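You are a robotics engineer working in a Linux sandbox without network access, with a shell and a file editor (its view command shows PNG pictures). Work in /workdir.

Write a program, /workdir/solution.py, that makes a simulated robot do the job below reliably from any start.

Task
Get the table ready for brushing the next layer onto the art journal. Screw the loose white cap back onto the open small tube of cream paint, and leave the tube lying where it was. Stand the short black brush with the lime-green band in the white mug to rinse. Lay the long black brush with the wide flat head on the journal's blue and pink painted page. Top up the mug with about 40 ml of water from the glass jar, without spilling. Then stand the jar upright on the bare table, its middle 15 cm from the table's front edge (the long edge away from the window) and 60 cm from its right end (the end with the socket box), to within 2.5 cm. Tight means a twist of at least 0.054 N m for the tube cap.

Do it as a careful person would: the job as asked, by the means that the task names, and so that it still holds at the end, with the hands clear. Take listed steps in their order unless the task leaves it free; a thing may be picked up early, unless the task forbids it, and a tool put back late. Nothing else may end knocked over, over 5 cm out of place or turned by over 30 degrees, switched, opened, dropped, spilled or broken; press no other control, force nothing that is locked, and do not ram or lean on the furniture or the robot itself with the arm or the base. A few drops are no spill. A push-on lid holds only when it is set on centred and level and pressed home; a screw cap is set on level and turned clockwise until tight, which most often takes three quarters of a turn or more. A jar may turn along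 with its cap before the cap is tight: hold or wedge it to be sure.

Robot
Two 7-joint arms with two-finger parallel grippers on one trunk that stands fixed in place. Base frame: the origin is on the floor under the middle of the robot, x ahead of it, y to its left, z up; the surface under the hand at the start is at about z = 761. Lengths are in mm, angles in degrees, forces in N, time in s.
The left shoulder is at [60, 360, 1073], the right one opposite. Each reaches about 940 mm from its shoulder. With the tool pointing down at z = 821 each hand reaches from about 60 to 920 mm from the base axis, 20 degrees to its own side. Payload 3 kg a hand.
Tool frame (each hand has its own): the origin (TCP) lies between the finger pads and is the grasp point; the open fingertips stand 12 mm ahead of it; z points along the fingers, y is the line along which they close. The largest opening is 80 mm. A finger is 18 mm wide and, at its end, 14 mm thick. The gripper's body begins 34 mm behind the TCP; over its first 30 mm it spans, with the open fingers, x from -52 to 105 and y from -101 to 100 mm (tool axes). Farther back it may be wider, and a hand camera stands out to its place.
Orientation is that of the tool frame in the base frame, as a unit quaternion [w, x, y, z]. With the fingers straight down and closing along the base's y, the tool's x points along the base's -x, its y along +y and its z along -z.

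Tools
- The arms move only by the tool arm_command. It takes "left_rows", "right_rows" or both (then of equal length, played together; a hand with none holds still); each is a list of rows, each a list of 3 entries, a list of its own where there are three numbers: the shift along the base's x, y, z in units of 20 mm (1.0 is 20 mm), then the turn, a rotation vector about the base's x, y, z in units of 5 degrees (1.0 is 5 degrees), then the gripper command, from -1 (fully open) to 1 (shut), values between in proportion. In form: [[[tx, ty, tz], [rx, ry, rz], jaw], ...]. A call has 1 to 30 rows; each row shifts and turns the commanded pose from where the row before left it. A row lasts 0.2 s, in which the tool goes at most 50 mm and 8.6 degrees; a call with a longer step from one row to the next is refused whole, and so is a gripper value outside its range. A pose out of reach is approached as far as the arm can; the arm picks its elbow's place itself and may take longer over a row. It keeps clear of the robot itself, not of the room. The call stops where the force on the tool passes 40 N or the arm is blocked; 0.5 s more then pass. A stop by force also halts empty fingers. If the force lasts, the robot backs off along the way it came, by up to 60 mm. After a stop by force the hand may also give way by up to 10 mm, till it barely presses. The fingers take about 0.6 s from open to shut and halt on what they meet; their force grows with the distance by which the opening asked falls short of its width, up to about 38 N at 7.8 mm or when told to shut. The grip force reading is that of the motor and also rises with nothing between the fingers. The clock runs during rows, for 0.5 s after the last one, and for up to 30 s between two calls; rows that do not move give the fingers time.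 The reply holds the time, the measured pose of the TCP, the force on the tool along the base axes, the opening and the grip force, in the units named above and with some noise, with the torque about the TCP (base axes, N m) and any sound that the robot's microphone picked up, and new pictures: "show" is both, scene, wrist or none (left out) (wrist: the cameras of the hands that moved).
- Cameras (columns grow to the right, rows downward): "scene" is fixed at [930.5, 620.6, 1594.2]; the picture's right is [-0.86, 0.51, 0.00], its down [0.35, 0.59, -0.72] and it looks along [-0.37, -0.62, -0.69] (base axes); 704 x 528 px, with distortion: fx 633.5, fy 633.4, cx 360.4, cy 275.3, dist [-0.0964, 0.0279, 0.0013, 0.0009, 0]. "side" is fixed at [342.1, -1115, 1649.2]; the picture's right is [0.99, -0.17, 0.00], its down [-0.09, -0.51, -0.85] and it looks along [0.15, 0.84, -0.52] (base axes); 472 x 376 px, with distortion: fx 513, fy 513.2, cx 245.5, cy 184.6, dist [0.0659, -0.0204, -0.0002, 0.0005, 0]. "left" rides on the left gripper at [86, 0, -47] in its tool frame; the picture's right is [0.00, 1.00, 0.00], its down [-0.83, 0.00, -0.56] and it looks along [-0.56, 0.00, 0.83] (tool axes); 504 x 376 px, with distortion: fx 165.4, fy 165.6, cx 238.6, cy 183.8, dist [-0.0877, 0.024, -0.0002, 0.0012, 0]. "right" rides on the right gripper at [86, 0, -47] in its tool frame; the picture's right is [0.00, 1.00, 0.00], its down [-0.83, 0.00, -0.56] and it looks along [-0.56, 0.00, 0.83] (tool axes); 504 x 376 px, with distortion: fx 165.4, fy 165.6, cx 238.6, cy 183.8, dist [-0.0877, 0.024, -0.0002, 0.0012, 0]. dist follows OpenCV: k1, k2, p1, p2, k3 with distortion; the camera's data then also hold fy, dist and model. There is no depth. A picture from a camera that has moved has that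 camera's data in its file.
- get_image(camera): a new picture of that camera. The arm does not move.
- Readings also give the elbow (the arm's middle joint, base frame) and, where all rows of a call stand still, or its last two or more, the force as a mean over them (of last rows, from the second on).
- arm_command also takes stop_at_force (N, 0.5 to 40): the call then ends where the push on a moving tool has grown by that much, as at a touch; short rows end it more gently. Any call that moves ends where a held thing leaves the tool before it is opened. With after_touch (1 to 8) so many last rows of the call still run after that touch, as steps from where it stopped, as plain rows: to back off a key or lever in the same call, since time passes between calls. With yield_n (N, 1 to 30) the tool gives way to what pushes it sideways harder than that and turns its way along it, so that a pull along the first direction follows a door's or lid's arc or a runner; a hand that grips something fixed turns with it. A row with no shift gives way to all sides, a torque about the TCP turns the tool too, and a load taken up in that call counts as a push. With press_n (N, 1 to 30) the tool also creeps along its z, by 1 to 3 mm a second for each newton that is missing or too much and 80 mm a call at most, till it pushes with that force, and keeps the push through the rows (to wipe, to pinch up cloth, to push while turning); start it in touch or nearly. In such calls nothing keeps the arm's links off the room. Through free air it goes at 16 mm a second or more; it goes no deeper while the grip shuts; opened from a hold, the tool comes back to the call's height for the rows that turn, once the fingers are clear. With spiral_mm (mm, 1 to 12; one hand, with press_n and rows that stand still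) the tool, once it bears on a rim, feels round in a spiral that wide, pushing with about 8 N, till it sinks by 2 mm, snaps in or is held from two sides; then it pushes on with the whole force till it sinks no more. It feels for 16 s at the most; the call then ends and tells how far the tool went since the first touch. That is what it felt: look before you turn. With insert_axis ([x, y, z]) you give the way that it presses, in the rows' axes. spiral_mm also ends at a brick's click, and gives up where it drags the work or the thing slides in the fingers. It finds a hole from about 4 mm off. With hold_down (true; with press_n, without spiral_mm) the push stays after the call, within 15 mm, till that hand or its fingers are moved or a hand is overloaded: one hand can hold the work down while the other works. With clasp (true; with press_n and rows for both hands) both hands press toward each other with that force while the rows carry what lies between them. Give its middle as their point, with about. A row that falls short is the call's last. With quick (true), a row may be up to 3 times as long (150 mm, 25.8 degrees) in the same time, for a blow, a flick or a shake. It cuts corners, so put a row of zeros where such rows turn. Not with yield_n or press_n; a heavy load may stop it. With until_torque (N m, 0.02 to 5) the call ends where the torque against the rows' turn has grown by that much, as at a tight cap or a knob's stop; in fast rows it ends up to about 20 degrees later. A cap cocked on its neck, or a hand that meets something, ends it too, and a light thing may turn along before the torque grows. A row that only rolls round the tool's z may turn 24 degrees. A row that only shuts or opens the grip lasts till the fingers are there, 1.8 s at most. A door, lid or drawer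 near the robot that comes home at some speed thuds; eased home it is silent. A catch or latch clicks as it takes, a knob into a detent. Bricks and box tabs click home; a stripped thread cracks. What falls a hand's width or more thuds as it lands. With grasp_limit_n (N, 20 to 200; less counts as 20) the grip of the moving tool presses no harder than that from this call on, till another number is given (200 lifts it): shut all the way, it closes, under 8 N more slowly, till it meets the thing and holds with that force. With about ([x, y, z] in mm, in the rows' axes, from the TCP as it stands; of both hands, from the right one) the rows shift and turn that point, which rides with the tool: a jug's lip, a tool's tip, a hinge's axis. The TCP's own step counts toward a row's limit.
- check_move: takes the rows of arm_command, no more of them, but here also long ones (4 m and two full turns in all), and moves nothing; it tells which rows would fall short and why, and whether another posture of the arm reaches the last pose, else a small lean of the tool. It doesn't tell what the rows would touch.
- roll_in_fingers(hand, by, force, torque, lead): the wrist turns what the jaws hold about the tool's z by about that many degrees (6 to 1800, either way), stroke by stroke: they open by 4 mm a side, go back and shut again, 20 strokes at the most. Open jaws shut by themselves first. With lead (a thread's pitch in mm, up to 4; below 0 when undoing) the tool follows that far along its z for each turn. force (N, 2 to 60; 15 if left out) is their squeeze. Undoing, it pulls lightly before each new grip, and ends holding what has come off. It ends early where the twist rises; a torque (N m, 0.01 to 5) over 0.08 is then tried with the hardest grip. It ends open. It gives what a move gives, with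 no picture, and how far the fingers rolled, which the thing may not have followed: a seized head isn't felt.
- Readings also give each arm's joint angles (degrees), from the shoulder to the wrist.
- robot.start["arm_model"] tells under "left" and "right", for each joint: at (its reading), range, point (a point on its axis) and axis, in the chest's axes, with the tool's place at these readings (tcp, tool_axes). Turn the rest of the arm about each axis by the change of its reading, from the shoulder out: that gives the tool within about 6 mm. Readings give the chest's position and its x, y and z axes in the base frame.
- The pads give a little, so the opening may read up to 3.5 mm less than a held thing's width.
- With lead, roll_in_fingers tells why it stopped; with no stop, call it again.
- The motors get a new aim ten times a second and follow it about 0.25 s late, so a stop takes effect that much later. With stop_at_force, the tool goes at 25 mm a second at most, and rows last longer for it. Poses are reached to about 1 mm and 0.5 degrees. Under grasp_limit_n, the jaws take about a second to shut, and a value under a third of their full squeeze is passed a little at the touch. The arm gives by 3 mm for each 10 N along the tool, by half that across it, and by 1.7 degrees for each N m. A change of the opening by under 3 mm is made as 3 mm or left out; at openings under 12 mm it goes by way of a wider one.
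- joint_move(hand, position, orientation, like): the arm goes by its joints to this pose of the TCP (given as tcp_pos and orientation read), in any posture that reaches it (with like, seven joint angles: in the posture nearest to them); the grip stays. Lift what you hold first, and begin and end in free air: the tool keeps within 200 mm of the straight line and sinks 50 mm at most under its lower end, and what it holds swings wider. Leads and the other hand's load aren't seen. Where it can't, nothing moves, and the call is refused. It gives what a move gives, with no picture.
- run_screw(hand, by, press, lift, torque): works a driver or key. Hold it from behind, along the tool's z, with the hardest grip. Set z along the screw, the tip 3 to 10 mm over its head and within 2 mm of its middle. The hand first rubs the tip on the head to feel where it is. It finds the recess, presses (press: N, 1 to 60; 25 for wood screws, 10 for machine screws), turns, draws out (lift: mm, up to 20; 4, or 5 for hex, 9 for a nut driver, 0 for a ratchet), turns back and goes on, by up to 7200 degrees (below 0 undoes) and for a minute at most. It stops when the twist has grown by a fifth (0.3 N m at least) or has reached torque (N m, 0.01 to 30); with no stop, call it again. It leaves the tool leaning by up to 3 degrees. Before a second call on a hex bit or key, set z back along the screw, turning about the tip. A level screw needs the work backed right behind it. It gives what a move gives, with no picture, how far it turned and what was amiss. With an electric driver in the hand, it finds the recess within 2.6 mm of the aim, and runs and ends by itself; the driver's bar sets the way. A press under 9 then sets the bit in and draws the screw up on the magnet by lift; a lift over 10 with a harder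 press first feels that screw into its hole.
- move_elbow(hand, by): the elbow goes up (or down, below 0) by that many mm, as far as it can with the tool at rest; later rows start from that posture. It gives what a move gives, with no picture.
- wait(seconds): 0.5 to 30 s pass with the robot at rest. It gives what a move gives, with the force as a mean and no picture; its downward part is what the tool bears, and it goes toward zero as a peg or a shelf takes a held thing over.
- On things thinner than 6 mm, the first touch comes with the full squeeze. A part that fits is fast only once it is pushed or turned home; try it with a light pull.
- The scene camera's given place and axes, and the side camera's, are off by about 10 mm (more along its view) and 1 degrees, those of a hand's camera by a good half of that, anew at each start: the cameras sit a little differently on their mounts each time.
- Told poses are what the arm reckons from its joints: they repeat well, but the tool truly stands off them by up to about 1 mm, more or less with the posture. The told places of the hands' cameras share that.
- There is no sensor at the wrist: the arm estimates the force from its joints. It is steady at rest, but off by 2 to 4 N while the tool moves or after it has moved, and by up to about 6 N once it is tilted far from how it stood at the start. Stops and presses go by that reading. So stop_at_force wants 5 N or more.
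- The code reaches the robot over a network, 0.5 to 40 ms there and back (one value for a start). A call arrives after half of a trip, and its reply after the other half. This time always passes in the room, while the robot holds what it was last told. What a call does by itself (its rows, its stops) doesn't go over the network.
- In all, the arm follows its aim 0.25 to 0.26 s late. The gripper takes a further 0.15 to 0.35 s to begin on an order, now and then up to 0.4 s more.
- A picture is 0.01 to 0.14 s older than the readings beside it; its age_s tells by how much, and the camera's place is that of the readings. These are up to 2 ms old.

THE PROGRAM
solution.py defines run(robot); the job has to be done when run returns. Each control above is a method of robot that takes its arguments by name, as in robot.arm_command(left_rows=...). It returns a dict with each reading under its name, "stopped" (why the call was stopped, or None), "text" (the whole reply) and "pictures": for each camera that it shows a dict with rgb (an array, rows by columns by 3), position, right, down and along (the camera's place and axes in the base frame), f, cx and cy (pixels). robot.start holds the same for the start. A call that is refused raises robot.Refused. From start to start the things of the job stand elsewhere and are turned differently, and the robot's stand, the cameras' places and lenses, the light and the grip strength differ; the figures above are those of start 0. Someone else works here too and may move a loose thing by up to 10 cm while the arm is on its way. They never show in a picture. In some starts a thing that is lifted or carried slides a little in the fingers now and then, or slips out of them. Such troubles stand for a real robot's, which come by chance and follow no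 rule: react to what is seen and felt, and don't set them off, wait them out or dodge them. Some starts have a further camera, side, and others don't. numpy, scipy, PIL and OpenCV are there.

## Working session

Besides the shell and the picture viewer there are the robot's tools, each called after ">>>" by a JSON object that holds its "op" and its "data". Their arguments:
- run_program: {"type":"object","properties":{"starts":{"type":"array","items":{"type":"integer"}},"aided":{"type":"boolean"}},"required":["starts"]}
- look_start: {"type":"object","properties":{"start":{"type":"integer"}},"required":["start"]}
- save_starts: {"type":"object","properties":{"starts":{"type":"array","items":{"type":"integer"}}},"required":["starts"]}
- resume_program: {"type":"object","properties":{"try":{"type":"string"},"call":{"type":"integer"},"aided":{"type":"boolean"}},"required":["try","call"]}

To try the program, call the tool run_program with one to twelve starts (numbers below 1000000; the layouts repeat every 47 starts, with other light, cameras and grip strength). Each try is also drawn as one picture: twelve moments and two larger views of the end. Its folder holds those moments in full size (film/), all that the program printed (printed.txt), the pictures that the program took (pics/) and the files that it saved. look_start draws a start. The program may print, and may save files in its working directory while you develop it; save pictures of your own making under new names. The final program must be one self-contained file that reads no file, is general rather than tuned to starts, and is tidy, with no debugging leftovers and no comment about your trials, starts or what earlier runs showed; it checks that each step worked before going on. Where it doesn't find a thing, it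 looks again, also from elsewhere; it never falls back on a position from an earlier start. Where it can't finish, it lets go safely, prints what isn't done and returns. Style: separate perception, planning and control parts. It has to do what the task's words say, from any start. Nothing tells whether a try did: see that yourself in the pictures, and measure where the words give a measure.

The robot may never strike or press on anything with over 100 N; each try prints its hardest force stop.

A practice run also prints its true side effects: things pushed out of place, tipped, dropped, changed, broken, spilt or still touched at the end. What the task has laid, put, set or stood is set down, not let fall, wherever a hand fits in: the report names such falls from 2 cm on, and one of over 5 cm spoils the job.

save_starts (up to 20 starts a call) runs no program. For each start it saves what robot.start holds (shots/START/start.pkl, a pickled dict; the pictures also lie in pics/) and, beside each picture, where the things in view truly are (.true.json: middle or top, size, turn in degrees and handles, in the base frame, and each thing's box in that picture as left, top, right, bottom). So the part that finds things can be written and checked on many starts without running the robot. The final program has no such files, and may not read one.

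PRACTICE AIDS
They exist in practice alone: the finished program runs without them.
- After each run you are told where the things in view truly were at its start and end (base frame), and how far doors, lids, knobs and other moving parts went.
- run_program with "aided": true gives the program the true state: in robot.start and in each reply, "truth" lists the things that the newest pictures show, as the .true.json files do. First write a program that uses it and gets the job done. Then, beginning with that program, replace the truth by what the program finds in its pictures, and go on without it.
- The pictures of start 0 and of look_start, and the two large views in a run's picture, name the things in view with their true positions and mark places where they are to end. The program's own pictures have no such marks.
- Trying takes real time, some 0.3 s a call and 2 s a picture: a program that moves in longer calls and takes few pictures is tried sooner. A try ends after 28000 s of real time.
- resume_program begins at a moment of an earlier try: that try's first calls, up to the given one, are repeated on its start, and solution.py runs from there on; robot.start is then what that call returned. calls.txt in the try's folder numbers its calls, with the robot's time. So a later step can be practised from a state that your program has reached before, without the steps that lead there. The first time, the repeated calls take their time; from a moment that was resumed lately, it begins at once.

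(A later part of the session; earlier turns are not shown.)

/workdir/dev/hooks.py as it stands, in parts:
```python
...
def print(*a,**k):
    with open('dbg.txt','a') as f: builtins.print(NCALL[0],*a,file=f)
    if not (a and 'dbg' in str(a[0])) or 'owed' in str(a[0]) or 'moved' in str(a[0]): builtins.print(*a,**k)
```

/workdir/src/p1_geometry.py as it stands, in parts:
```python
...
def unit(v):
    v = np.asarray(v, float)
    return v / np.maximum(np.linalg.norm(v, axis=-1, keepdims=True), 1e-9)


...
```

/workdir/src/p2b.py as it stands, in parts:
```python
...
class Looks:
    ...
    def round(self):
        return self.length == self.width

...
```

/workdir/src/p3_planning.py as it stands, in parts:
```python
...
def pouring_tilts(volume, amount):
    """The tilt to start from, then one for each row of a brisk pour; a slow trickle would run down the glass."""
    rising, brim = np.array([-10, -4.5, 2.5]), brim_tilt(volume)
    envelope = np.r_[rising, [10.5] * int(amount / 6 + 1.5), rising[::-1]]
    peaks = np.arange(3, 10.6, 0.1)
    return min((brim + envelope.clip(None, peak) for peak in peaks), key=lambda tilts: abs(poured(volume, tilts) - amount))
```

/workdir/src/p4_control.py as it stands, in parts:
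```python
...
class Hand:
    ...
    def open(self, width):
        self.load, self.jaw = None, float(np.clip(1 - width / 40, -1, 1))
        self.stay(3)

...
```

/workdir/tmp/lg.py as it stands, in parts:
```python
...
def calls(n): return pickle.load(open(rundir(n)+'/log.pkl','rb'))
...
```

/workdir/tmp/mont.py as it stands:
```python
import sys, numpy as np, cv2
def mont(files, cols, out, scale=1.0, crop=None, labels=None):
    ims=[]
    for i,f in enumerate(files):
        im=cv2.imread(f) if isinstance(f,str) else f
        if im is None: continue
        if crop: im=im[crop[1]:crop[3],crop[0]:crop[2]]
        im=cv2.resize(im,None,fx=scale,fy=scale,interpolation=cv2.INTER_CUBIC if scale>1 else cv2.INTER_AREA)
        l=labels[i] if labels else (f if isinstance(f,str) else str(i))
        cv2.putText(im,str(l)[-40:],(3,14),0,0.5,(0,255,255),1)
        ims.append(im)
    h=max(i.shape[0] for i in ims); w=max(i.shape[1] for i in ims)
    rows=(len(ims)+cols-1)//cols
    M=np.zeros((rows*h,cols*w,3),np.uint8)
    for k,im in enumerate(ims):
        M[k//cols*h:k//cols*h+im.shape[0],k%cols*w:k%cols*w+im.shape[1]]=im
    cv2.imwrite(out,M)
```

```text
truly, parts that move: clip lever turns from -31 (shut) to 30 (open) degrees: -1.5 at the start, -31 to -1.5 on the way, -31 at the end; painted page turns from 0 (shut) to 180 (open) degrees: -0 at the start, -0 to -0 on the way, -0 at the end; cream paint dab slides from 0 (shut) to 1 (open) mm: -0 at the start, -0 to -0 on the way, -0 at the end; peach paint dab slides from 0 (shut) to 1 (open) mm: -0 at the start, -0 to -0 on the way, -0 at the end; pink paint dab slides from 0 (shut) to 1 (open) mm: -0 at the start, -0 to -0 on the way, -0 at the end; wide flat brush bristles turns from -45 (shut) to 45 (open) degrees: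 0.1 at the start, -0.8 to 0.1 on the way, 0.1 at the end; red paint dab slides from 0 (shut) to 1 (open) mm: -0 at the start, -0 to -0 on the way, -0 at the end; heat tool switch slides from 0 (shut) to 12 (open) mm: 0 at the start, 0 to 0 on the way, 0 at the end
  STOP 92 roll_in_fingers the twist at the wrist rose to the torque asked for
  dbg owed 40.0 234.2 0.0
  STOP 220 arm_command stopped in row 6 (right hand): the held thing left the tool; the commanded pose is now the measured one
trouble: the jar slid in the fingers
trouble: the jar had to be stood down on the way
  dbg owed 40.0 234.2 0.0
  dbg owed -2.4 191.8 0.0
all done
cpu 67

start 20: the program ran to its end; ended at 803 s after 440 calls; force stops 0; side effects: none; picture: runs/032_start20/film.png
truly, at the start (base frame, mm): small cream paint tube middle [430.0, 180.0, 772.0], turned -90.0 degrees; lime-banded brush middle [823.0, -186.0, 766.0], turned 167.0 degrees; rinsing mug middle [914.0, 40.0, 810.0], turned 93.0 degrees; wide flat brush middle [632.0, -200.0, 767.0], turned -53.0 degrees; art journal middle [667.0, 122.0, 766.0], turned -89.0 degrees; water jar middle [817.0, -90.0, 825.0], turned -112.0 degrees; table front top [345.0, 100.0, 760.0], turned -90.0 degrees; heat tool switch middle [736.0, -371.0, 816.0], slid to 0.0 (shut 0.0, open 12.0); wide flat brush bristles middle [701.0, -293.0, 766.0], turned to 0.1 degrees (shut -45.0, open 45.0); heat tool middle [742.0, -371.0, 786.0], turned 2.0 degrees; lime-banded brush bristles middle [738.0, -167.0, 765.0], turned to 0.1 degrees (shut -45.0, open 45.0); pink grid ruler middle [524.0, 229.0, 762.0], turned -91.0 degrees; clip lever middle [670.0, 201.0, 777.0], turned to -1.5 degrees (shut -31.0, open 30.0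); peach paint dab middle [615.0, -68.0, 765.0], slid to -0.0 (shut 0.0, open 1.0); pink paint dab middle [636.0, -71.0, 765.0], slid to -0.0 (shut 0.0, open 1.0); ribbon offcut middle [573.0, 371.0, 762.0], its own corners [[555.0, 388.0, 762.0], [579.0, 349.0, 762.0], [591.0, 355.0, 762.0], [568.0, 393.0, 762.0]], 100% lying open
truly, at the end (base frame, mm): small cream paint tube middle [430.0, 180.0, 772.0], turned -90.0 degrees; lime-banded brush middle [944.0, 59.0, 843.0], turned -122.0 degrees; rinsing mug middle [914.0, 40.0, 810.0], turned 93.0 degrees; wide flat brush middle [657.0, 124.0, 777.0], turned 25.0 degrees; art journal middle [667.0, 122.0, 766.0], turned -89.0 degrees; water jar middle [374.0, -146.0, 824.0], turned -133.0 degrees; table front top [345.0, 100.0, 760.0], turned -90.0 degrees; white canvas board middle [562.0, 630.0, 761.0], turned -87.0 degrees; ribbon offcut middle [573.0, 371.0, 762.0], its own corners [[555.0, 388.0, 762.0], [579.0, 349.0, 762.0], [591.0, 355.0, 762.0], [568.0, 393.0, 762.0]], 100% lying open
truly, parts that move: heat tool switch slides from 0 (shut) to 12 (open) mm: 0 at the start, 0 to 0 on the way, 0 at the end; wide flat brush bristles turns from -45 (shut) to 45 (open) degrees: 0.1 at the start, -2.3 to 0.1 on the way, 0.1 at the end; lime-banded brush bristles turns from -45 (shut) to 45 (open) degrees: 0.1 at the start, -0.4 to 0.1 on the way, -0.4 at the end; clip lever turns from -31 (shut) to 30 (open) degrees: -1.5 at the start, -31 to -1.2 on the way, -31 at the end; peach paint dab slides from 0 (shut) to 1 (open) mm: -0 at the start, -0 to -0 on the way, -0 at the end; pink paint dab slides from 0 (shut) to 1 (open) mm: -0 at the start, -0 to -0 on the way, -0 at the end; painted page turns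 from 0 (shut) to 180 (open) degrees: -0 at the start, -0 to -0 on the way, -0 at the end; cream paint dab slides from 0 (shut) to 1 (open) mm: -0 at the start, -0 to -0 on the way, -0 at the end
  STOP 92 roll_in_fingers the twist at the wrist rose to the torque asked for
  MOVED lime-banded brush [937.0, 53.0, 857.0] -118.0 -> [944.0, 59.0, 843.0] -122.0 call 159 hands [ 2. 21. 55.] [-587. -582.  254.]
  STOP 182 arm_command stopped in row 4 (right hand): the held thing left the tool; the commanded pose is now the measured one
trouble: the long brush slipped out of the fingers
  dbg owed 40.0 247.7 0.0
trouble: the fingers met something on the way to the jar
  dbg owed 40.0 247.7 0.0
  dbg owed -10.9 196.8 0.0
all done
cpu 100

start 21: the program ran to its end; ended at 969 s after 514 calls; force stops 0; side effects: none; picture: runs/032_start21/film.png
truly, at the start (base frame, mm): small cream paint tube middle [430.0, 180.0, 772.0], turned -90.0 degrees; lime-banded brush middle [638.0, 29.0, 766.0], turned 1.0 degrees; rinsing mug middle [833.0, 5.0, 810.0], turned -100.0 degrees; wide flat brush middle [708.0, -253.0, 767.0], turned -2.0 degrees; art journal middle [667.0, 122.0, 766.0], turned -89.0 degrees; water jar middle [805.0, -147.0, 825.0], turned 10.0 degrees; table front top [345.0, 100.0, 760.0], turned -90.0 degrees; heat tool switch middle [736.0, -371.0, 816.0], slid to 0.0 (shut 0.0, open 12.0); clip lever middle [670.0, 201.0, 777.0], turned to -1.5 degrees (shut -31.0, open 30.0); large pink paint tube middle [682.0, 287.0, 774.0], turned -82.0 degrees; heat tool middle [742.0, -371.0, 786.0], turned 2.0 degrees; bulldog clip middle [669.0, 210.0, 769.0], turned -89.0 degrees; large peach paint tube middle [686.0, 340.0, 774.0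], turned -90.0 degrees; tube cap middle [743.0, 258.0, 779.0], turned 100.0 degrees; pink grid ruler middle [524.0, 229.0, 762.0], turned -91.0 degrees; ribbon offcut middle [573.0, 371.0, 762.0], its own corners [[555.0, 388.0, 762.0], [579.0, 349.0, 762.0], [591.0, 355.0, 762.0], [568.0, 393.0, 762.0]], 100% lying open
truly, at the end (base frame, mm): small cream paint tube middle [431.0, 178.0, 772.0], turned 89.0 degrees; lime-banded brush middle [836.0, 18.0, 843.0], turned -151.0 degrees; rinsing mug middle [833.0, 5.0, 810.0], turned -100.0 degrees; wide flat brush middle [675.0, 121.0, 777.0], turned -154.0 degrees; art journal middle [667.0, 122.0, 766.0], turned -89.0 degrees; water jar middle [371.0, -149.0, 824.0], turned 11.0 degrees; table front top [345.0, 100.0, 760.0], turned -90.0 degrees; white canvas board middle [562.0, 630.0, 761.0], turned -87.0 degrees; ribbon offcut middle [573.0, 371.0, 762.0], its own corners [[555.0, 388.0, 762.0], [579.0, 349.0, 762.0], [591.0, 355.0, 762.0], [568.0, 393.0, 762.0]], 100% lying open
truly, parts that move: heat tool switch slides from 0 (shut) to 12 (open) mm: 0 at the start, 0 to 0 on the way, 0 at the end; clip lever turns from -31 (shut) to 30 (open) degrees: -1.5 at the start, -31 to -1.5 on the way, -1.5 at the end; painted page turns from 0 (shut) to 180 (open) degrees: -0 at the start, -0 to -0 on the way, -0 at the end; cream paint dab slides from 0 (shut) to 1 (open) mm: -0 at the start, -0 to -0 on the way, -0 at the end; lime-banded brush bristles turns from -45 (shut) to 45 (open) degrees: 0.1 at the start, -3.4 to 0.4 on the way, 0.4 at the end; peach paint dab slides from 0 (shut) to 1 (open) mm: -0 at the start, -0 to -0 on the way, -0 at the end; pink paint dab slides from 0 (shut) to 1 (open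) mm: -0 at the start, -0 to -0 on the way, -0 at the end; red paint dab slides from 0 (shut) to 1 (open) mm: -0 at the start, -0 to -0 on the way, -0 at the end
  STOP 77 arm_command stopped in row 18 (left hand): the held thing left the tool; the commanded pose is now the measured one
trouble: the tube slipped out of the fingers
  STOP 162 arm_command stopped in row 13 (left hand): the held thing left the tool; the commanded pose is now the measured one
trouble: the tube slipped out of the fingers
  STOP 261 roll_in_fingers the twist at the wrist rose to the torque asked for
trouble: the short brush did not go down into the mug
trouble: the short brush slipped out of the fingers
  dbg owed 40.0 217.2 0.0
  dbg owed 4.4 181.6 0.4
all done
cpu 130

start 22: the program ran to its end; ended at 616 s after 333 calls; force stops 0; side effects: none; picture: runs/032_start22/film.png
truly, at the start (base frame, mm): small cream paint tube middle [480.0, 180.0, 772.0], turned -90.0 degrees; lime-banded brush middle [688.0, 29.0, 766.0], turned 1.0 degrees; rinsing mug middle [883.0, 5.0, 810.0], turned -100.0 degrees; wide flat brush middle [602.0, -258.0, 767.0], turned 4.0 degrees; art journal middle [717.0, 122.0, 766.0], turned -89.0 degrees; water jar middle [869.0, -191.0, 825.0], turned -117.0 degrees; table front top [395.0, 100.0, 760.0], turned -90.0 degrees; pink grid ruler middle [574.0, 229.0, 762.0], turned -91.0 degrees; cream paint dab middle [639.0, -62.0, 765.0], slid to -0.0 (shut 0.0, open 1.0); clip lever middle [720.0, 201.0, 777.0], turned to -1.5 degrees (shut -31.0, open 30.0); peach paint dab middle [665.0, -68.0, 765.0], slid to -0.0 (shut 0.0, open 1.0); bulldog clip middle [719.0, 210.0, 769.0], turned -89.0 degrees; wide flat brush bristles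 middle [717.0, -251.0, 766.0], turned to 0.1 degrees (shut -45.0, open 45.0); pink paint dab middle [686.0, -71.0, 765.0], slid to -0.0 (shut 0.0, open 1.0); large pink paint tube middle [732.0, 287.0, 774.0], turned -82.0 degrees; ribbon offcut middle [623.0, 371.0, 762.0], its own corners [[605.0, 388.0, 762.0], [628.0, 350.0, 762.0], [641.0, 355.0, 762.0], [618.0, 393.0, 762.0]], 100% lying open
truly, at the end (base frame, mm): small cream paint tube middle [477.0, 178.0, 772.0], turned -90.0 degrees; lime-banded brush middle [885.0, 19.0, 843.0], turned -150.0 degrees; rinsing mug middle [883.0, 5.0, 810.0], turned -100.0 degrees; wide flat brush middle [728.0, 121.0, 777.0], turned -156.0 degrees; art journal middle [717.0, 122.0, 766.0], turned -89.0 degrees; water jar middle [418.0, -149.0, 824.0], turned -44.0 degrees; table front top [395.0, 100.0, 760.0], turned -90.0 degrees; white canvas board middle [612.0, 630.0, 761.0], turned -87.0 degrees
truly, parts that move: cream paint dab slides from 0 (shut) to 1 (open) mm: -0 at the start, -0 to 0.7 on the way, -0 at the end; clip lever turns from -31 (shut) to 30 (open) degrees: -1.5 at the start, -31 to -1.5 on the way, -31 at the end; peach paint dab slides from 0 (shut) to 1 (open) mm: -0 at the start, -0 to -0 on the way, -0 at the end; wide flat brush bristles turns from -45 (shut) to 45 (open) degrees: 0.1 at the start, -1.9 to 0.2 on the way, 0.1 at the end; pink paint dab slides from 0 (shut) to 1 (open) mm: -0 at the start, -0 to -0 on the way, -0 at the end; painted page turns from 0 (shut) to 180 (open) degrees: -0 at the start, -0 to -0 on the way, -0 at the end; lime-banded brush bristles turns from -45 (shut) to 45 (open) degrees: 0.1 at the start, -1.4 to 0.1 on the way, -0.4 at the end; red paint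 dab slides from 0 (shut) to 1 (open) mm: -0 at the start, -0 to -0 on the way, -0 at the end
  STOP 92 roll_in_fingers the twist at the wrist rose to the torque asked for
  SOUND 155 heard: thud
  STOP 155 joint_move stopped (right hand): the held thing left the tool; the commanded pose is now the measured one
trouble: the long brush slipped out of the fingers
  dbg owed 40.0 198.5 0.0
  dbg owed -7.5 151.0 0.0
all done
cpu 70

start 23: the program ran to its end; ended at 711 s after 393 calls; force stops 0; side effects: none; picture: runs/032_start23/film.png
truly, at the start (base frame, mm): small cream paint tube middle [430.0, 180.0, 772.0], turned -90.0 degrees; lime-banded brush middle [667.0, 20.0, 766.0], turned -3.0 degrees; rinsing mug middle [875.0, -94.0, 810.0], turned 121.0 degrees; wide flat brush middle [597.0, -141.0, 767.0], turned 0.0 degrees; art journal middle [667.0, 122.0, 766.0], turned -89.0 degrees; water jar middle [767.0, -226.0, 825.0], turned -109.0 degrees; table front top [345.0, 100.0, 760.0], turned -90.0 degrees; heat tool switch middle [736.0, -371.0, 816.0], slid to 0.0 (shut 0.0, open 12.0); heat tool middle [742.0, -370.0, 786.0], turned 2.0 degrees; wide flat brush bristles middle [712.0, -142.0, 766.0], turned to 0.1 degrees (shut -45.0, open 45.0); pink grid ruler middle [524.0, 229.0, 762.0], turned -91.0 degrees; clip lever middle [670.0, 201.0, 777.0], turned to -1.5 degrees (shut -31.0, open 30.0); large pink paint tube middle [682.0, 287.0, 774.0], turned -82.0 degrees; ribbon offcut middle [573.0, 371.0, 762.0], its own corners [[555.0, 388.0, 762.0], [578.0, 350.0, 762.0], [591.0, 355.0, 762.0], [568.0, 393.0, 762.0]], 100% lying open; bulldog clip middle [669.0, 210.0, 769.0], turned -89.0 degrees; pink paint dab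 middle [636.0, -71.0, 765.0], slid to -0.0 (shut 0.0, open 1.0)
truly, at the end (base frame, mm): small cream paint tube middle [433.0, 179.0, 772.0], turned -90.0 degrees; lime-banded brush middle [887.0, -63.0, 843.0], turned -88.0 degrees; rinsing mug middle [875.0, -94.0, 810.0], turned 121.0 degrees; wide flat brush middle [677.0, 125.0, 777.0], turned -153.0 degrees; art journal middle [667.0, 122.0, 766.0], turned -89.0 degrees; water jar middle [374.0, -155.0, 824.0], turned -20.0 degrees; table front top [345.0, 100.0, 760.0], turned -90.0 degrees; white canvas board middle [562.0, 630.0, 761.0], turned -87.0 degrees; ribbon offcut middle [573.0, 371.0, 762.0], its own corners [[555.0, 388.0, 762.0], [578.0, 350.0, 762.0], [591.0, 355.0, 762.0], [568.0, 393.0, 762.0]], 100% lying open
truly, parts that move: heat tool switch slides from 0 (shut) to 12 (open) mm: 0 at the start, 0 to 0 on the way, 0 at the end; wide flat brush bristles turns from -45 (shut) to 45 (open) degrees: 0.1 at the start, -0.9 to 0.1 on the way, 0.1 at the end; clip lever turns from -31 (shut) to 30 (open) degrees: -1.5 at the start, -31 to -1.2 on the way, -31 at the end; pink paint dab slides from 0 (shut) to 1 (open) mm: -0 at the start, -0 to -0 on the way, -0 at the end; painted page turns from 0 (shut) to 180 (open) degrees: -0 at the start, -0 to -0 on the way, -0 at the end; cream paint dab slides from 0 (shut) to 1 (open) mm: -0 at the start, -0 to -0 on the way, -0 at the end; peach paint dab slides from 0 (shut) to 1 (open) mm: -0 at the start, -0 to -0 on the way, -0 at the end; lime-banded brush bristles turns from -45 (shut) to 45 (open) degrees: 0.1 at the start, -0.5 to 0.1 on the way, -0.4 at the end
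  STOP 92 roll_in_fingers the twist at the wrist rose to the torque asked for
  SOUND 97 heard: thud
  STOP 97 arm_command stopped in row 20 (left hand): the held thing left the tool; the commanded pose is now the measured one
trouble: the tube slipped out of the fingers
  STOP 182 arm_command stopped in row 5 (right hand): the held thing left the tool; the commanded pose is now the measured one
trouble: the short brush slipped out of the fingers
  dbg owed 40.0 208.7 0.0
  dbg owed -19.4 149.3 0.0
all done
cpu 87

start 24: the program ran to its end; ended at 634 s after 356 calls; force stops 0; side effects: none; picture: runs/032_start24/film.png
truly, at the start (base frame, mm): small cream paint tube middle [480.0, 130.0, 772.0], turned -90.0 degrees; lime-banded brush middle [688.0, -21.0, 766.0], turned 1.0 degrees; rinsing mug middle [904.0, -30.0, 810.0], turned 26.0 degrees; wide flat brush middle [872.0, -252.0, 767.0], turned 173.0 degrees; art journal middle [717.0, 72.0, 766.0], turned -89.0 degrees; water jar middle [879.0, -167.0, 825.0], turned 172.0 degrees; table front top [395.0, 50.0, 760.0], turned -90.0 degrees; pink grid ruler middle [574.0, 179.0, 762.0], turned -91.0 degrees; heat tool switch middle [786.0, -421.0, 816.0], slid to 0.0 (shut 0.0, open 12.0); ribbon offcut middle [623.0, 321.0, 762.0], its own corners [[605.0, 338.0, 762.0], [628.0, 300.0, 762.0], [641.0, 305.0, 762.0], [618.0, 343.0, 762.0]], 100% lying open; clip lever middle [720.0, 151.0, 777.0], turned to -1.5 degrees (shut -31.0, open 30.0); wide flat brush bristles middle [758.0, -238.0, 766.0], turned to 0.1 degrees (shut -45.0, open 45.0); bulldog clip middle [719.0, 160.0, 769.0], turned -89.0 degrees; heat tool middle [792.0, -420.0, 786.0], turned 2.0 degrees; tube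 cap middle [450.0, -10.0, 769.0], turned -90.0 degrees; cream paint dab middle [639.0, -112.0, 765.0], slid to -0.0 (shut 0.0, open 1.0)
truly, at the end (base frame, mm): small cream paint tube middle [480.0, 130.0, 772.0], turned -91.0 degrees; lime-banded brush middle [910.0, -21.0, 848.0], turned -87.0 degrees; rinsing mug middle [904.0, -30.0, 810.0], turned 26.0 degrees; wide flat brush middle [725.0, 53.0, 777.0], turned -157.0 degrees; art journal middle [717.0, 72.0, 766.0], turned -89.0 degrees; water jar middle [419.0, -196.0, 824.0], turned -117.0 degrees; table front top [395.0, 50.0, 760.0], turned -90.0 degrees; white canvas board middle [612.0, 580.0, 761.0], turned -87.0 degrees
truly, parts that move: heat tool switch slides from 0 (shut) to 12 (open) mm: 0 at the start, 0 to 0 on the way, 0 at the end; clip lever turns from -31 (shut) to 30 (open) degrees: -1.5 at the start, -31 to -1.5 on the way, -31 at the end; wide flat brush bristles turns from -45 (shut) to 45 (open) degrees: 0.1 at the start, -0.9 to 0.1 on the way, 0.1 at the end; cream paint dab slides from 0 (shut) to 1 (open) mm: -0 at the start, -0 to -0 on the way, -0 at the end; painted page turns from 0 (shut) to 180 (open) degrees: -0 at the start, -0 to -0 on the way, -0 at the end; lime-banded brush bristles turns from -45 (shut) to 45 (open) degrees: 0.1 at the start, -8.6 to 0.1 on the way, -0.1 at the end; peach paint dab slides from 0 (shut) to 1 (open) mm: -0 at the start, -0 to -0 on the way, -0 at the end; pink paint dab slides from 0 (shut) to 1 (open) mm: -0 at the start, -0 to -0 on the way, -0 at the end
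  STOP 78 arm_command stopped in row 5 (left hand): the held thing left the tool; the commanded pose is now the measured one
trouble: the tube slipped out of the fingers
  STOP 177 roll_in_fingers the twist at the wrist rose to the torque asked for
  dbg owed 40.0 218.9 0.0
  dbg owed -0.7 178.2 0.0
all done
cpu 62

start 25: the program ran to its end; ended at 499 s after 274 calls; force stops 0; side effects: none; picture: runs/032_start25/film.png
truly, at the start (base frame, mm): small cream paint tube middle [430.0, 180.0, 772.0], turned -90.0 degrees; lime-banded brush middle [638.0, 29.0, 766.0], turned 1.0 degrees; rinsing mug middle [883.0, 24.0, 810.0], turned -63.0 degrees; wide flat brush middle [854.0, -194.0, 767.0], turned 105.0 degrees; art journal middle [667.0, 122.0, 766.0], turned -89.0 degrees; water jar middle [945.0, -138.0, 825.0], turned 85.0 degrees; table front top [345.0, 100.0, 760.0], turned -90.0 degrees; clip lever middle [670.0, 201.0, 777.0], turned to -1.5 degrees (shut -31.0, open 30.0); large pink paint tube middle [682.0, 287.0, 774.0], turned -82.0 degrees; bulldog clip middle [669.0, 210.0, 769.0], turned -89.0 degrees; tube cap middle [743.0, 258.0, 779.0], turned 100.0 degrees; large peach paint tube middle [686.0, 340.0, 774.0], turned -90.0 degrees; nozzle cap middle [774.0, 301.0, 783.0], turned -82.0 degrees; painted page middle [667.0, 123.0, 771.0], turned to -0.0 degrees (shut 0.0, open 180.0); pink grid ruler middle [524.0, 229.0, 762.0], turned -91.0 degrees; nozzle cap middle [780.0, 340.0, 783.0], turned -90.0 degrees
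truly, at the end (base frame, mm): small cream paint tube middle [430.0, 179.0, 772.0], turned -90.0 degrees; lime-banded brush middle [866.0, 41.0, 848.0], turned -92.0 degrees; rinsing mug middle [883.0, 24.0, 810.0], turned -63.0 degrees; wide flat brush middle [663.0, 126.0, 777.0], turned 23.0 degrees; art journal middle [667.0, 122.0, 766.0], turned -89.0 degrees; water jar middle [370.0, -147.0, 824.0], turned 171.0 degrees; table front top [345.0, 100.0, 760.0], turned -90.0 degrees; white canvas board middle [562.0, 630.0, 761.0], turned -87.0 degrees; ribbon offcut middle [573.0, 371.0, 762.0], its own corners [[555.0, 388.0, 762.0], [578.0, 350.0, 762.0], [591.0, 355.0, 762.0], [568.0, 393.0, 762.0]], 100% lying open
truly, parts that move: clip lever turns from -31 (shut) to 30 (open) degrees: -1.5 at the start, -31 to -1.4 on the way, -31 at the end; painted page turns from 0 (shut) to 180 (open) degrees: -0 at the start, -0 to -0 on the way, -0 at the end; cream paint dab slides from 0 (shut) to 1 (open) mm: -0 at the start, -0 to -0 on the way, -0 at the end; lime-banded brush bristles turns from -45 (shut) to 45 (open) degrees: 0.1 at the start, -0.5 to 0.1 on the way, -0.1 at the end; peach paint dab slides from 0 (shut) to 1 (open) mm: -0 at the start, -0 to -0 on the way, -0 at the end; pink paint dab slides from 0 (shut) to 1 (open) mm: -0 at the start, -0 to -0 on the way, -0 at the end; red paint dab slides from 0 (shut) to 1 (open) mm: -0 at the start, -0 to -0 on the way, -0 at the end; heat tool switch slides from 0 (shut) to 12 (open) mm: 0 at the start, 0 to 0 on the way, 0 at the end
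  STOP 92 roll_in_fingers the twist at the wrist rose to the torque asked for
  dbg owed 40.0 200.2 0.0
  dbg owed -2.4 157.8 0.0
all done
cpu 45

start 26: the program ran to its end; ended at 491 s after 270 calls; force stops 0; side effects: none; picture: runs/032_start26/film.png
truly, at the start (base frame, mm): small cream paint tube middle [480.0, 80.0, 772.0], turned -90.0 degrees; lime-banded brush middle [632.0, -76.0, 766.0], turned 1.0 degrees; rinsing mug middle [909.0, -123.0, 810.0], turned 11.0 degrees; wide flat brush middle [925.0, -353.0, 767.0], turned -171.0 degrees; art journal middle [717.0, 22.0, 766.0], turned -89.0 degrees; water jar middle [730.0, -318.0, 825.0], turned -71.0 degrees; table front top [395.0, 0.0, 760.0], turned -90.0 degrees; cream paint dab middle [639.0, -162.0, 765.0], slid to -0.0 (shut 0.0, open 1.0); peach paint dab middle [665.0, -168.0, 765.0], slid to -0.0 (shut 0.0, open 1.0); pink grid ruler middle [574.0, 129.0, 762.0], turned -91.0 degrees; pink paint dab middle [686.0, -171.0, 765.0], slid to -0.0 (shut 0.0, open 1.0); heat tool switch middle [786.0, -471.0, 816.0], slid to 0.0 (shut 0.0, open 12.0); red paint dab middle [713.0, -171.0, 765.0], slid to -0.0 (shut 0.0, open 1.0)
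truly, at the end (base frame, mm): small cream paint tube middle [480.0, 78.0, 772.0], turned -90.0 degrees; lime-banded brush middle [931.0, -151.0, 843.0], turned 149.0 degrees; rinsing mug middle [909.0, -123.0, 810.0], turned 11.0 degrees; wide flat brush middle [727.0, 23.0, 777.0], turned -153.0 degrees; art journal middle [717.0, 22.0, 766.0], turned -89.0 degrees; water jar middle [422.0, -249.0, 824.0], turned -112.0 degrees; table front top [395.0, 0.0, 760.0], turned -90.0 degrees; white canvas board middle [612.0, 530.0, 761.0], turned -87.0 degrees
truly, parts that move: cream paint dab slides from 0 (shut) to 1 (open) mm: -0 at the start, -0 to -0 on the way, -0 at the end; peach paint dab slides from 0 (shut) to 1 (open) mm: -0 at the start, -0 to -0 on the way, -0 at the end; pink paint dab slides from 0 (shut) to 1 (open) mm: -0 at the start, -0 to -0 on the way, -0 at the end; heat tool switch slides from 0 (shut) to 12 (open) mm: 0 at the start, 0 to 0 on the way, 0 at the end; red paint dab slides from 0 (shut) to 1 (open) mm: -0 at the start, -0 to -0 on the way, -0 at the end; clip lever turns from -31 (shut) to 30 (open) degrees: -1.5 at the start, -31 to -1.2 on the way, -31 at the end; painted page turns from 0 (shut) to 180 (open) degrees: -0 at the start, -0 to -0 on the way, -0 at the end; lime-banded brush bristles turns from -45 (shut) to 45 (open) degrees: 0.1 at the start, -0.5 to 0.1 on the way, -0.4 at the end
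  STOP 92 roll_in_fingers the twist at the wrist rose to the torque asked for
  dbg owed 40.0 213.8 0.0
  dbg owed -2.4 171.4 0.0
all done
cpu 50

start 27: the program ran to its end; ended at 597 s after 325 calls; force stops 0; side effects: none; picture: runs/032_start27/film.png
truly, at the start (base frame, mm): small cream paint tube middle [430.0, 180.0, 772.0], turned -90.0 degrees; lime-banded brush middle [638.0, 29.0, 766.0], turned 1.0 degrees; rinsing mug middle [868.0, 25.0, 810.0], turned -109.0 degrees; wide flat brush middle [597.0, -141.0, 767.0], turned 0.0 degrees; art journal middle [667.0, 122.0, 766.0], turned -89.0 degrees; water jar middle [924.0, -115.0, 825.0], turned 126.0 degrees; table front top [345.0, 100.0, 760.0], turned -90.0 degrees; heat tool switch middle [736.0, -371.0, 816.0], slid to 0.0 (shut 0.0, open 12.0); wide flat brush bristles middle [712.0, -142.0, 766.0], turned to 0.1 degrees (shut -45.0, open 45.0); pink paint dab middle [636.0, -71.0, 765.0], slid to -0.0 (shut 0.0, open 1.0); peach paint dab middle [615.0, -68.0, 765.0], slid to -0.0 (shut 0.0, open 1.0); red paint dab middle [663.0, -71.0, 765.0], slid to -0.0 (shut 0.0, open 1.0); cream paint dab middle [589.0, -62.0, 765.0], slid to -0.0 (shut 0.0, open 1.0); pink grid ruler middle [524.0, 229.0, 762.0], turned -91.0 degrees; paint palette middle [659.0, -56.0, 762.0], turned -92.0 degrees; heat tool middle [742.0, -371.0, 786.0], turned 2.0 degrees
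truly, at the end (base frame, mm): small cream paint tube middle [430.0, 178.0, 772.0], turned -90.0 degrees; lime-banded brush middle [850.0, 53.0, 843.0], turned -92.0 degrees; rinsing mug middle [868.0, 25.0, 810.0], turned -109.0 degrees; wide flat brush middle [662.0, 114.0, 777.0], turned 32.0 degrees; art journal middle [667.0, 122.0, 766.0], turned -89.0 degrees; water jar middle [370.0, -150.0, 824.0], turned -150.0 degrees; table front top [345.0, 100.0, 760.0], turned -90.0 degrees; white canvas board middle [562.0, 630.0, 761.0], turned -87.0 degrees; ribbon offcut middle [573.0, 371.0, 762.0], its own corners [[555.0, 388.0, 762.0], [579.0, 349.0, 762.0], [591.0, 355.0, 762.0], [568.0, 393.0, 762.0]], 100% lying open
truly, parts that move: heat tool switch slides from 0 (shut) to 12 (open) mm: 0 at the start, 0 to 0 on the way, 0 at the end; wide flat brush bristles turns from -45 (shut) to 45 (open) degrees: 0.1 at the start, -0.5 to 0.1 on the way, 0.1 at the end; pink paint dab slides from 0 (shut) to 1 (open) mm: -0 at the start, -0 to -0 on the way, -0 at the end; peach paint dab slides from 0 (shut) to 1 (open) mm: -0 at the start, -0 to -0 on the way, -0 at the end; red paint dab slides from 0 (shut) to 1 (open) mm: -0 at the start, -0 to -0 on the way, -0 at the end; cream paint dab slides from 0 (shut) to 1 (open) mm: -0 at the start, -0 to -0 on the way, -0 at the end; clip lever turns from -31 (shut) to 30 (open) degrees: -1.5 at the start, -31 to -1.5 on the way, -31 at the end; painted page turns from 0 (shut) to 180 (open) degrees: -0 at the start, -0 to -0 on the way, -0 at the end
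  STOP 92 roll_in_fingers the twist at the wrist rose to the torque asked for
  MOVED wide flat brush [597.0, -141.0, 767.0] 0.0 -> [606.0, -212.0, 767.0] 19.0 call 146 hands [ 13.  -0. 138.] [-246. -389.  344.]
  MOVED wide flat brush [606.0, -212.0, 767.0] 19.0 -> [614.0, -239.0, 767.0] 27.0 call 147 hands [ 5. 71. 46.] [-255. -318.  344.]
trouble: the long brush is no longer where it was
  dbg owed 40.0 195.1 0.0
  dbg owed -4.1 151.0 0.0
all done
cpu 73
```

```bash
cd /workdir && for d in runs/03[012]_start*; do echo "$(basename $d): $(grep -h 'dbg pour\|dbg owed\|dbg levels' $d/dbg.txt | sed -E 's/^[0-9]+ +dbg //; s/ +/ /g' | tr '\n' '|')"; done | cut -c1-230; sed -n '/^def jar_grips/,$p' src/p3_planning.py
```

```text
030_start0: levels [58.3 58.3 57.2]|owed 40.0 186.7 0.0|pour left 37.5 [ 1.5 -0.3 -0.1]|levels [45.1 45.7 45.7]|owed -4.1 142.5 0.0|
030_start1: levels [66.9 66.2 66.5]|owed 40.0 213.8 0.0|pour right 34.3 [ 2.6 -1.1 -0.2]|levels [55. 54.9 55.7]|owed 1.0 174.8 0.1|
030_start2: levels [68.3 68.6 68.3]|owed 40.0 220.6 0.0|pour left 26.7 [ 0.3 -0.3 -0.4]|levels [54.4 55.2 56.2]|owed -5.8 174.8 0.0|
030_start3: levels [70.9 70.5 70.7]|owed 40.0 227.4 0.0|pour right 28.5 [1.9 1.3 0.5]|levels [57.7 57.3 57.2]|owed -4.1 183.3 0.0|
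030_start4: levels [76.2 76. 75.7]|owed 40.0 246.1 0.0|pour right 20.5 [-0.1 0.9 -0.2]|levels [62.2 62.4 62.7]|owed -5.8 200.2 0.0|
030_start5: 
030_start6: levels [64.6 64.5 64.1]|owed 40.0 207.0 0.0|pour left 26.3 [ 2. -0.7 -0.9]|levels [52. 52.5 52.4]|owed -0.7 166.3 0.0|
030_start8: levels [70.2 70. 69.6]|owed 40.0 225.7 0.0|pour right 38.8 [ 2.5 -0.9 -1. ]|levels [57. 57. 56.9]|owed -4.1 181.6 0.0|
031_start10: levels [62.7 64.3 64.3]|owed 40.0 207.0 0.0|pour right 22.6 [ 1.8 -0. 0.5]|levels [53.2 52.9 53.6]|owed 1.0 168.0 0.1|
031_start11: 
031_start12: levels [73.5 73.2 73.9]|owed 40.0 237.6 0.0|pour right 40.5 [ 0.9 0.2 -0.8]|levels [60.6 60.2 61.4]|owed -4.1 193.4 0.0|
031_start13: levels [60. 60.2 59.3]|owed 40.0 191.8 0.0|pour right 40.8 [ 2.5 -2.7 -1.1]|levels [50.1 49.7 50.9]|owed 6.1 157.8 0.6|
031_start14: levels [66.6 66.2 66.7]|owed 40.0 213.8 0.0|pour right 25.2 [ 1.7 -0.5 0.7]|levels [53.1 53.3 53.5]|owed -5.2 168.6 0.0|
031_start15: levels [69.9 70.1 70.9]|owed 40.0 225.7 0.0|pour right 39.2 [-0.1 1.4 1.1]|levels [53.8 53.4 52.7]|owed -16.0 169.7 0.0|
031_start16: levels [59.1 60.2 59.6]|owed 40.0 190.1 0.0|pour right 32.5 [ 1.4 -0.2 -0.7]|levels [46.2 46.2 45.6]|owed -5.8 144.2 0.0|
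031_start17: levels [60.6 60.8 61.2]|owed 40.0 195.1 0.0|pour right 33.5 [ 2.8 -0.8 0.5]|levels [50.2 50.5 50.5]|owed 4.4 159.5 0.4|
031_start5: levels [75.7 75.4 75.5]|owed 40.0 244.4 0.0|pour left 35.0 [1. 0.8 0.5]|levels [62.8 63.4 63.8]|owed -0.7 203.6 0.0|
031_start9: levels [61. 60.7 59.7]|owed 40.0 193.4 0.0|pour right 42.5 [1.3 0.4 0.5]|levels [46.7 46. 45.8]|owed -9.2 144.2 0.0|
032_start11: levels [64.9 65. 65.2]|owed 40.0 208.7 0.0|pour right 19.6 [-0.8 0.7 -0.3]|levels [53.5 54.2 54. ]|owed 2.7 171.4 0.2|
032_start18: levels [73.4 73.5 74.2]|owed 40.0 237.6 0.0|pour right 30.1 [ 2.1 -0.9 1.1]|levels [62. 60.7 60.8]|owed -2.4 195.1 0.0|
032_start19: levels [73. 72.4 72.4]|owed 40.0 234.2 0.0|levels [72.9 72.5 72.3]|owed 40.0 234.2 0.0|pour right 22.9 [ 1.7 -0.5 1.5]|levels [59.7 60.1 61. ]|owed -2.4 191.8 0.0|
032_start20: levels [76.9 76.6 76.3]|owed 40.0 247.7 0.0|levels [77. 76.7 76.1]|owed 40.0 247.7 0.0|pour left 35.4 [ 2. -1.4 -0.7]|levels [61.1 61.5 61.9]|owed -10.9 196.8 0.0|
032_start21: levels [68.8 67.7 67.7]|owed 40.0 217.2 0.0|pour left 27.8 [ 1.8 -1.3 0. ]|levels [57.2 56.6 56.8]|owed 4.4 181.6 0.4|
032_start22: levels [62.9 61.9 61.7]|owed 40.0 198.5 0.0|pour right 26.0 [ 2.2 -0.5 -0.1]|levels [48. 48. 49.]|owed -7.5 151.0 0.0|
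032_start23: levels [64.1 64.9 65.1]|owed 40.0 208.7 0.0|pour right 35.5 [0.1 2.3 3.6]|levels [47.8 47.5 47.3]|owed -19.4 149.3 0.0|
032_start24: levels [69. 68.1 67.6]|owed 40.0 218.9 0.0|pour right 34.8 [ 1.6 0.1 -0.2]|levels [55.7 56. 56.6]|owed -0.7 178.2 0.0|
032_start25: levels [63.9 62.7 62.5]|owed 40.0 200.2 0.0|pour right 35.1 [1.6 2.1 2.1]|levels [49.5 50.1 50.6]|owed -2.4 157.8 0.0|
032_start26: levels [66.5 66.2 67.6]|owed 40.0 213.8 0.0|pour right 34.5 [ 1.4 -0.4 1.2]|levels [53.7 54.4 54. ]|owed -2.4 171.4 0.0|
032_start27: levels [60.9 60.8 61.9]|owed 40.0 195.1 0.0|pour right 35.0 [2.2 0.3 0.3]|levels [48.1 47.9 49.5]|owed -4.1 151.0 0.0|
032_start7: levels [55.6 55.1 55.7]|owed 40.0 176.5 0.0|pour right 29.5 [ 2. -1.4 -1.5]|levels [42.2 42.1 43.8]|owed -5.8 130.7 0.0|
def jar_grips(yaw, pitch):
    """Tool poses on the jar's body with the camera on top, in the frame of the jar's base."""
    short = 4.0 + (90 - pitch) / 7
    return pose(UP * JAR_GRIP_HEIGHT - np.asarray(short)[..., None] * heading(yaw), tool_axes(yaw, pitch, 180))


def tipped_jar(scene, direction, tilt, in_jar, aside, back=14.0, least=20.0):
    """Tool poses that hold the jar's lip over the mug, as low as hand and jar can go.

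    The jar's x axis points the way that it tips; in_jar is the tool's pose in the jar's frame.
    """
    lean = turn([0, 1, 0], tilt)
    offset = np.stack(np.broadcast_arrays(-back, aside, 0.0), -1)
    tipped = pose(offset - lean @ JAR_LIP, lean)
    height = least
    for points in (carried(tipped, JAR_SHELL), carried(tipped @ in_jar, POURING_HAND)):
        over_mug = np.linalg.norm(points[..., :2], axis=-1) < MUG_RADIUS + 6
        height = np.maximum(height, 7 - np.where(over_mug, points[..., 2], np.inf).min(-1))
    return pose(scene.things["mug"].point(TABLE + MUG_HEIGHT + height), turn(UP, direction)) @ tipped @ in_jar


def pouring_options(arm, scene):
    """Ways to take the jar from the side and tip it over the mug by rolling the hand."""
    jar, mug = (scene.things[name].point(TABLE) for name in ("jar", "mug"))
    pitch, way, slant, oblique, aside = combinations(
        [76.0, 83, 90], [-1.0, 1], [0.0, -15, 15, -30, 30, -45, 45, -60, 60, -75, 75], [0.0, 15, 30], [0.0, 12])
    direction = yaw_of(mug - arm.shoulder) + slant + way * (90 - oblique)
    in_jar, sideways = jar_grips(-way * (90 - oblique), pitch), way * aside
    tipped = {"leaning": tipped_jar(scene, direction, 0 * pitch + LEANING_TILT, in_jar, sideways, **LEANING)}
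    for name, tilt in POURING_TILTS.items():
        tipped[name] = tipped_jar(scene, direction, 0 * pitch + tilt, in_jar, sideways)
    fall = carried(tipped["flowing"] @ np.linalg.inv(in_jar), JAR_LIP[None])[:, 0, 2] - TABLE - MUG_HEIGHT
    cost = np.abs(slant) / 90 + oblique / 60 + aside / 20 + (fall - 20) / 15
    index, swerve, lift = combinations(np.arange(len(cost)), [0.0, -20, 20, -40, 40, -60, 60, -85, 85], JAR_LIFTS)
    grips = shifted(jar_grips(yaw_of(jar - arm.shoulder) + swerve, pitch[index]), jar)
    forward, lifts = heading(yaw_of(grips[:, :3, 2])), lift[:, None] * UP
    near = shifted(grips, UP * 15 - 52 * forward)
    beside = pose(mug - 120 * heading(direction), turn(UP, direction)) @ in_jar
    poses = {"entry": overhead(arm, near, TABLE + TRAVEL_HEIGHT), "above": shifted(near, UP * 95 - 10 * forward),
             "near": near, "final": grips, "lifted": shifted(grips, lifts), "beside": shifted(beside[index], lifts)}
    return Options(arm, poses | entries(tipped, index), cost[index] + np.abs(swerve) / 60 + lift / 100, 80, "peak",
                   carried(np.linalg.inv(in_jar), JAR_SHELL)[index], ("lifted", "beside", *tipped),
                   entries({"direction": direction, "aside": sideways, "held": in_jar}, index),
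                   twists=(0.0, 180.0), drifts=(-10.0, 10.0))


def with_jar_setting(arms, scene, routes, last):
    return with_sequel(routes, lambda route: posture_kind(route, last),
                       lambda route: plan_jar_setting(arms[route.side], scene, route.poses[last], route.postures[last],
                                                      route.notes["held"], scene.jar_goal))


def pouring_routes(arms, scene, relief, **search):
    return [route for arm in arms.values() for route in feasible_routes(pouring_options(arm, scene), relief, **search)]


def plan_pouring(arms, scene):
    return with_jar_setting(arms, scene, pouring_routes(arms, scene, Relief(scene, ["jar"]), batches=8, size=120), "beside")


def plan_look_into_jar(arms, scene):
    """Brings a hand's camera straight over the jar's mouth."""
    eye, routes = scene.things["jar"].point(TABLE + JAR_HEIGHT + PEERING_HEIGHT), []
    for arm in arms.values():
        swerve, pitch = combinations(np.arange(-180.0, 180, 30), [0.0, 15, 30])
        axes = tool_axes(yaw_of(eye - arm.shoulder) + swerve, pitch, 180)
        finals = pose(eye - axes @ CAMERA_ON_TOOL, axes)
        routes.append(feasible_routes(Options(arm, descent(arm, finals, shifted(finals, UP * 30)), np.abs(pitch - 15) / 50, 80, "final"),
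                                      Relief(scene)))
    return cheapest(routes)


def fetching_routes(arms, scene, relief):
    """Ways to take a hemmed-in jar from above by its neck, to carry it to where it can be taken from the side."""
    jar, routes = scene.things["jar"].point(TABLE), []
    for arm in arms.values():
        swerve, pitch, lift = combinations(np.arange(-90.0, 91, 30), [20.0, 35, 50], JAR_LIFTS)
        axes = tool_axes(yaw_of(jar - arm.shoulder) + swerve, pitch)
        in_jar, grips = pose(UP * JAR_NECK_GRIP_HEIGHT, axes), pose(jar + UP * JAR_NECK_GRIP_HEIGHT, axes)
        poses = descent(arm, grips, shifted(grips, UP * 45)) | {"lifted": shifted(grips, UP * lift[:, None])}
        routes += feasible_routes(Options(arm, poses, np.abs(swerve) / 90 + lift / 100, 80, "final", notes={"held": in_jar}), relief)
    return routes


def plan_jar_fetching(arms, scene):
    return with_jar_setting(arms, scene, fetching_routes(arms, scene, Relief(scene, ["jar"])), "lifted")


def leaning_costs(scene, routes, count):
    """For each side to which the brush may lean in the mug, the cost of the best jar route that it leaves open."""
    rods = rod_points(leaning_brush(scene, *combinations(np.arange(count) * 360.0 / count, [30.0, 38.0])))[:, 14::3]
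    costs = np.full(count, 30.0)
    for route in sorted(routes, key=lambda route: route.cost):
        if route.cost > min(costs.max(), costs.min() + 4):
            break
        hand_and_jar = np.vstack([POURING_HAND, carried(np.linalg.inv(route.notes["held"]), JAR_SHELL)])
        swept = carried(np.array(list(route.poses.values())), hand_and_jar).reshape(-1, 3)
        gap = cKDTree(swept[swept[:, 2] < TABLE + 220]).query(rods)[0].reshape(count, -1).min(1)
        costs = np.minimum(costs, route.cost + ((55 - gap).clip(0) / 10) ** 2)
    return costs - costs.min()


def rate_leaning_sides(arms, scene, count=12):
    relief = Relief(scene, ["jar", "short brush"])
    routes = pouring_routes(arms, scene, relief, size=300)
    if routes:
        return leaning_costs(scene, routes, count)
    fetched = replace(scene, things=scene.things | {"jar": scene.jar_goal})
    return (leaning_costs(scene, fetching_routes(arms, scene, relief), count)
            + leaning_costs(scene, pouring_routes(arms, fetched, relief, size=300), count))


def backed_off(grips):
    return shifted(grips, UP * 15 - 52 * grips[..., :3, 2])


def plan_jar_setting(arm, scene, start, posture, in_jar, goal):
    """Carries the jar from where the hand is to the goal, upright and as low as it can."""
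    yaw, bow, lift = combinations(np.arange(-180.0, 180, 15), [0.0, -120, 120], JAR_LIFTS)
    jar = start @ np.linalg.inv(in_jar)
    level = pose(jar[:3, 3] * [1, 1, 0] + UP * (TABLE + lift)[:, None], turn(UP, yaw_of(jar[:3, 0]))) @ in_jar
    finals = pose(goal.point(TABLE), turn(UP, yaw)) @ in_jar
    above = shifted(finals, UP * lift[:, None])
    midway = shifted(between(level, above, 0.5), bow[:, None] * unit(np.cross(UP, goal.point(0.0) - jar[:3, 3])))
    clear = backed_off(finals)
    poses = {"start": np.tile(start, (len(yaw), 1, 1)), "level": level, "midway": midway, "above": above, "final": finals,
             "clear": clear, "away": shifted(clear, UP * 95)}
    cost = np.linalg.norm(difference(level, finals)[1], axis=1) / 180 + np.abs(bow) / 200 + lift / 100
    load = np.tile(carried(np.linalg.inv(in_jar), JAR_SHELL), (len(yaw), 1, 1))
    options = Options(arm, poses, cost, 80, "final", load, ("level", "midway", "above", "final"))
    return cheapest([feasible_routes(options, Relief(scene, ["jar"]), posture, size=72)])


def jar_volume(tilt, surface):
    """What the tilted jar holds below a level surface, given by its height over the middle of the base."""
    z = np.linspace(JAR_BORE[0][0], JAR_HEIGHT, 250)
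    radius, tilt = np.interp(z, *np.transpose(JAR_BORE)), np.radians(max(tilt, 0.01))
    cut = ((z * np.cos(tilt) - surface) / np.sin(tilt) / radius).clip(-1, 1)
    return float((radius ** 2 * (np.arccos(cut) - cut * np.sqrt(1 - cut ** 2))).mean() * (z[-1] - z[0]) / 1000)


def brimful(tilt):
    """What the jar holds at this tilt with the water just at the lip."""
    return jar_volume(tilt, JAR_HEIGHT * np.cos(np.radians(tilt)) - JAR_BORE[-1][1] * np.sin(np.radians(tilt)))


def brim_tilt(volume):
    return brentq(lambda tilt: brimful(tilt) - np.clip(volume, 15, brimful(15)), 10, 100)


def poured(volume, tilts):
    """What runs out while the jar goes through the tilts, one in each row; the flow grows with the square of the excess."""
    left = volume
    for tilt in tilts:
        excess = max(0.0, left - brimful(tilt) - WEIR_HOLDS_BACK)
        left -= excess - excess / (1 + WEIR_RATE * excess)
    return volume - left


def tilt_shortfall(volume, tilts, amount):
    """By how much the jar, giving way between the pads, has tipped less than the hand if only this amount ran out."""
    lags = np.arange(0, 5.01, 0.1)
    return next((lag for lag in lags if poured(volume, tilts - lag) <= amount), lags[-1])


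def pouring_tilts(volume, amount):
    """The tilt to start from, then one for each row of a brisk pour; a slow trickle would run down the glass."""
    rising, brim = np.array([-10, -4.5, 2.5]), brim_tilt(volume)
    envelope = np.r_[rising, [10.5] * int(amount / 6 + 1.5), rising[::-1]]
    peaks = np.arange(3, 10.6, 0.1)
    return min((brim + envelope.clip(None, peak) for peak in peaks), key=lambda tilts: abs(poured(volume, tilts) - amount))
```

```bash
cd /workdir && cat > tmp/t48.py <<'E'
import sys; sys.path.insert(0,'/workdir/dev')
from pv import *
import re
rows=[]
for d in sorted(glob.glob('/workdir/runs/03[012]_start*')):
    r=os.path.basename(d); r=str(int(r[:3]))+'_'+r.split('start')[1]
    txt=open(d+'/dbg.txt').read()
    m=re.search(r'(\d+) +dbg pour (\w+) (\S+) (.*)',txt)
    if not m: continue
    c0=int(m.group(1)); side=m.group(2)
    ow=[(int(a),float(b),float(v)) for a,b,v in re.findall(r'(\d+) +dbg owed (\S+) (\S+)',txt)]
    before=[o for o in ow if o[0]<c0][-1]; after=[o for o in ow if o[0]>c0][0]
    L={c:(n,k,rr) for c,n,k,rr in calls(r)}
    look=L[c0][2]; wait=L[c0-1][2]; n,k,pr=L[c0+2]
    nrows=len(k[side+'_rows']); dt=pr['t']-L[c0+1][2]['t']
    T=[t for t in (look.get('truth') or wait.get('truth') or []) if t['name']=='water jar']
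    tl=pouring_tilts(before[2],40)
    R=Rotation.from_quat(np.roll(wait[side+'_orientation'],-1)).as_matrix()
    spin=np.array([x[1] for x in k[side+'_rows']])*5
    ax=unit(spin[0]); 
    rows.append((r,before[2]-after[2]))
    print(f"{r:6s} {side:5s} v {before[2]:.0f} out {before[2]-after[2]:.0f} rows {nrows} dt {dt:.2f} plan {tl[0]:.1f} true {T[0].get('tilt') if T else None} d {T[0].get('tilt')-tl[0] if T else 0:.1f} axis.z {abs(ax@R[:,2]):.2f} w {wait[side+'_grip_width']} F {wait[side+'_grip_force']} tq {np.round(wait[side+'_wrist_torque'],2)} {m.group(4)}")
E
python tmp/t48.py
```

```text
Traceback (most recent call last):
  File "/workdir/tmp/t48.py", line 15, in <module>
    nrows=len(k[side+'_rows']); dt=pr['t']-L[c0+1][2]['t']
                                           ~~~~~~~~~~^^^^^
KeyError: 't'
```

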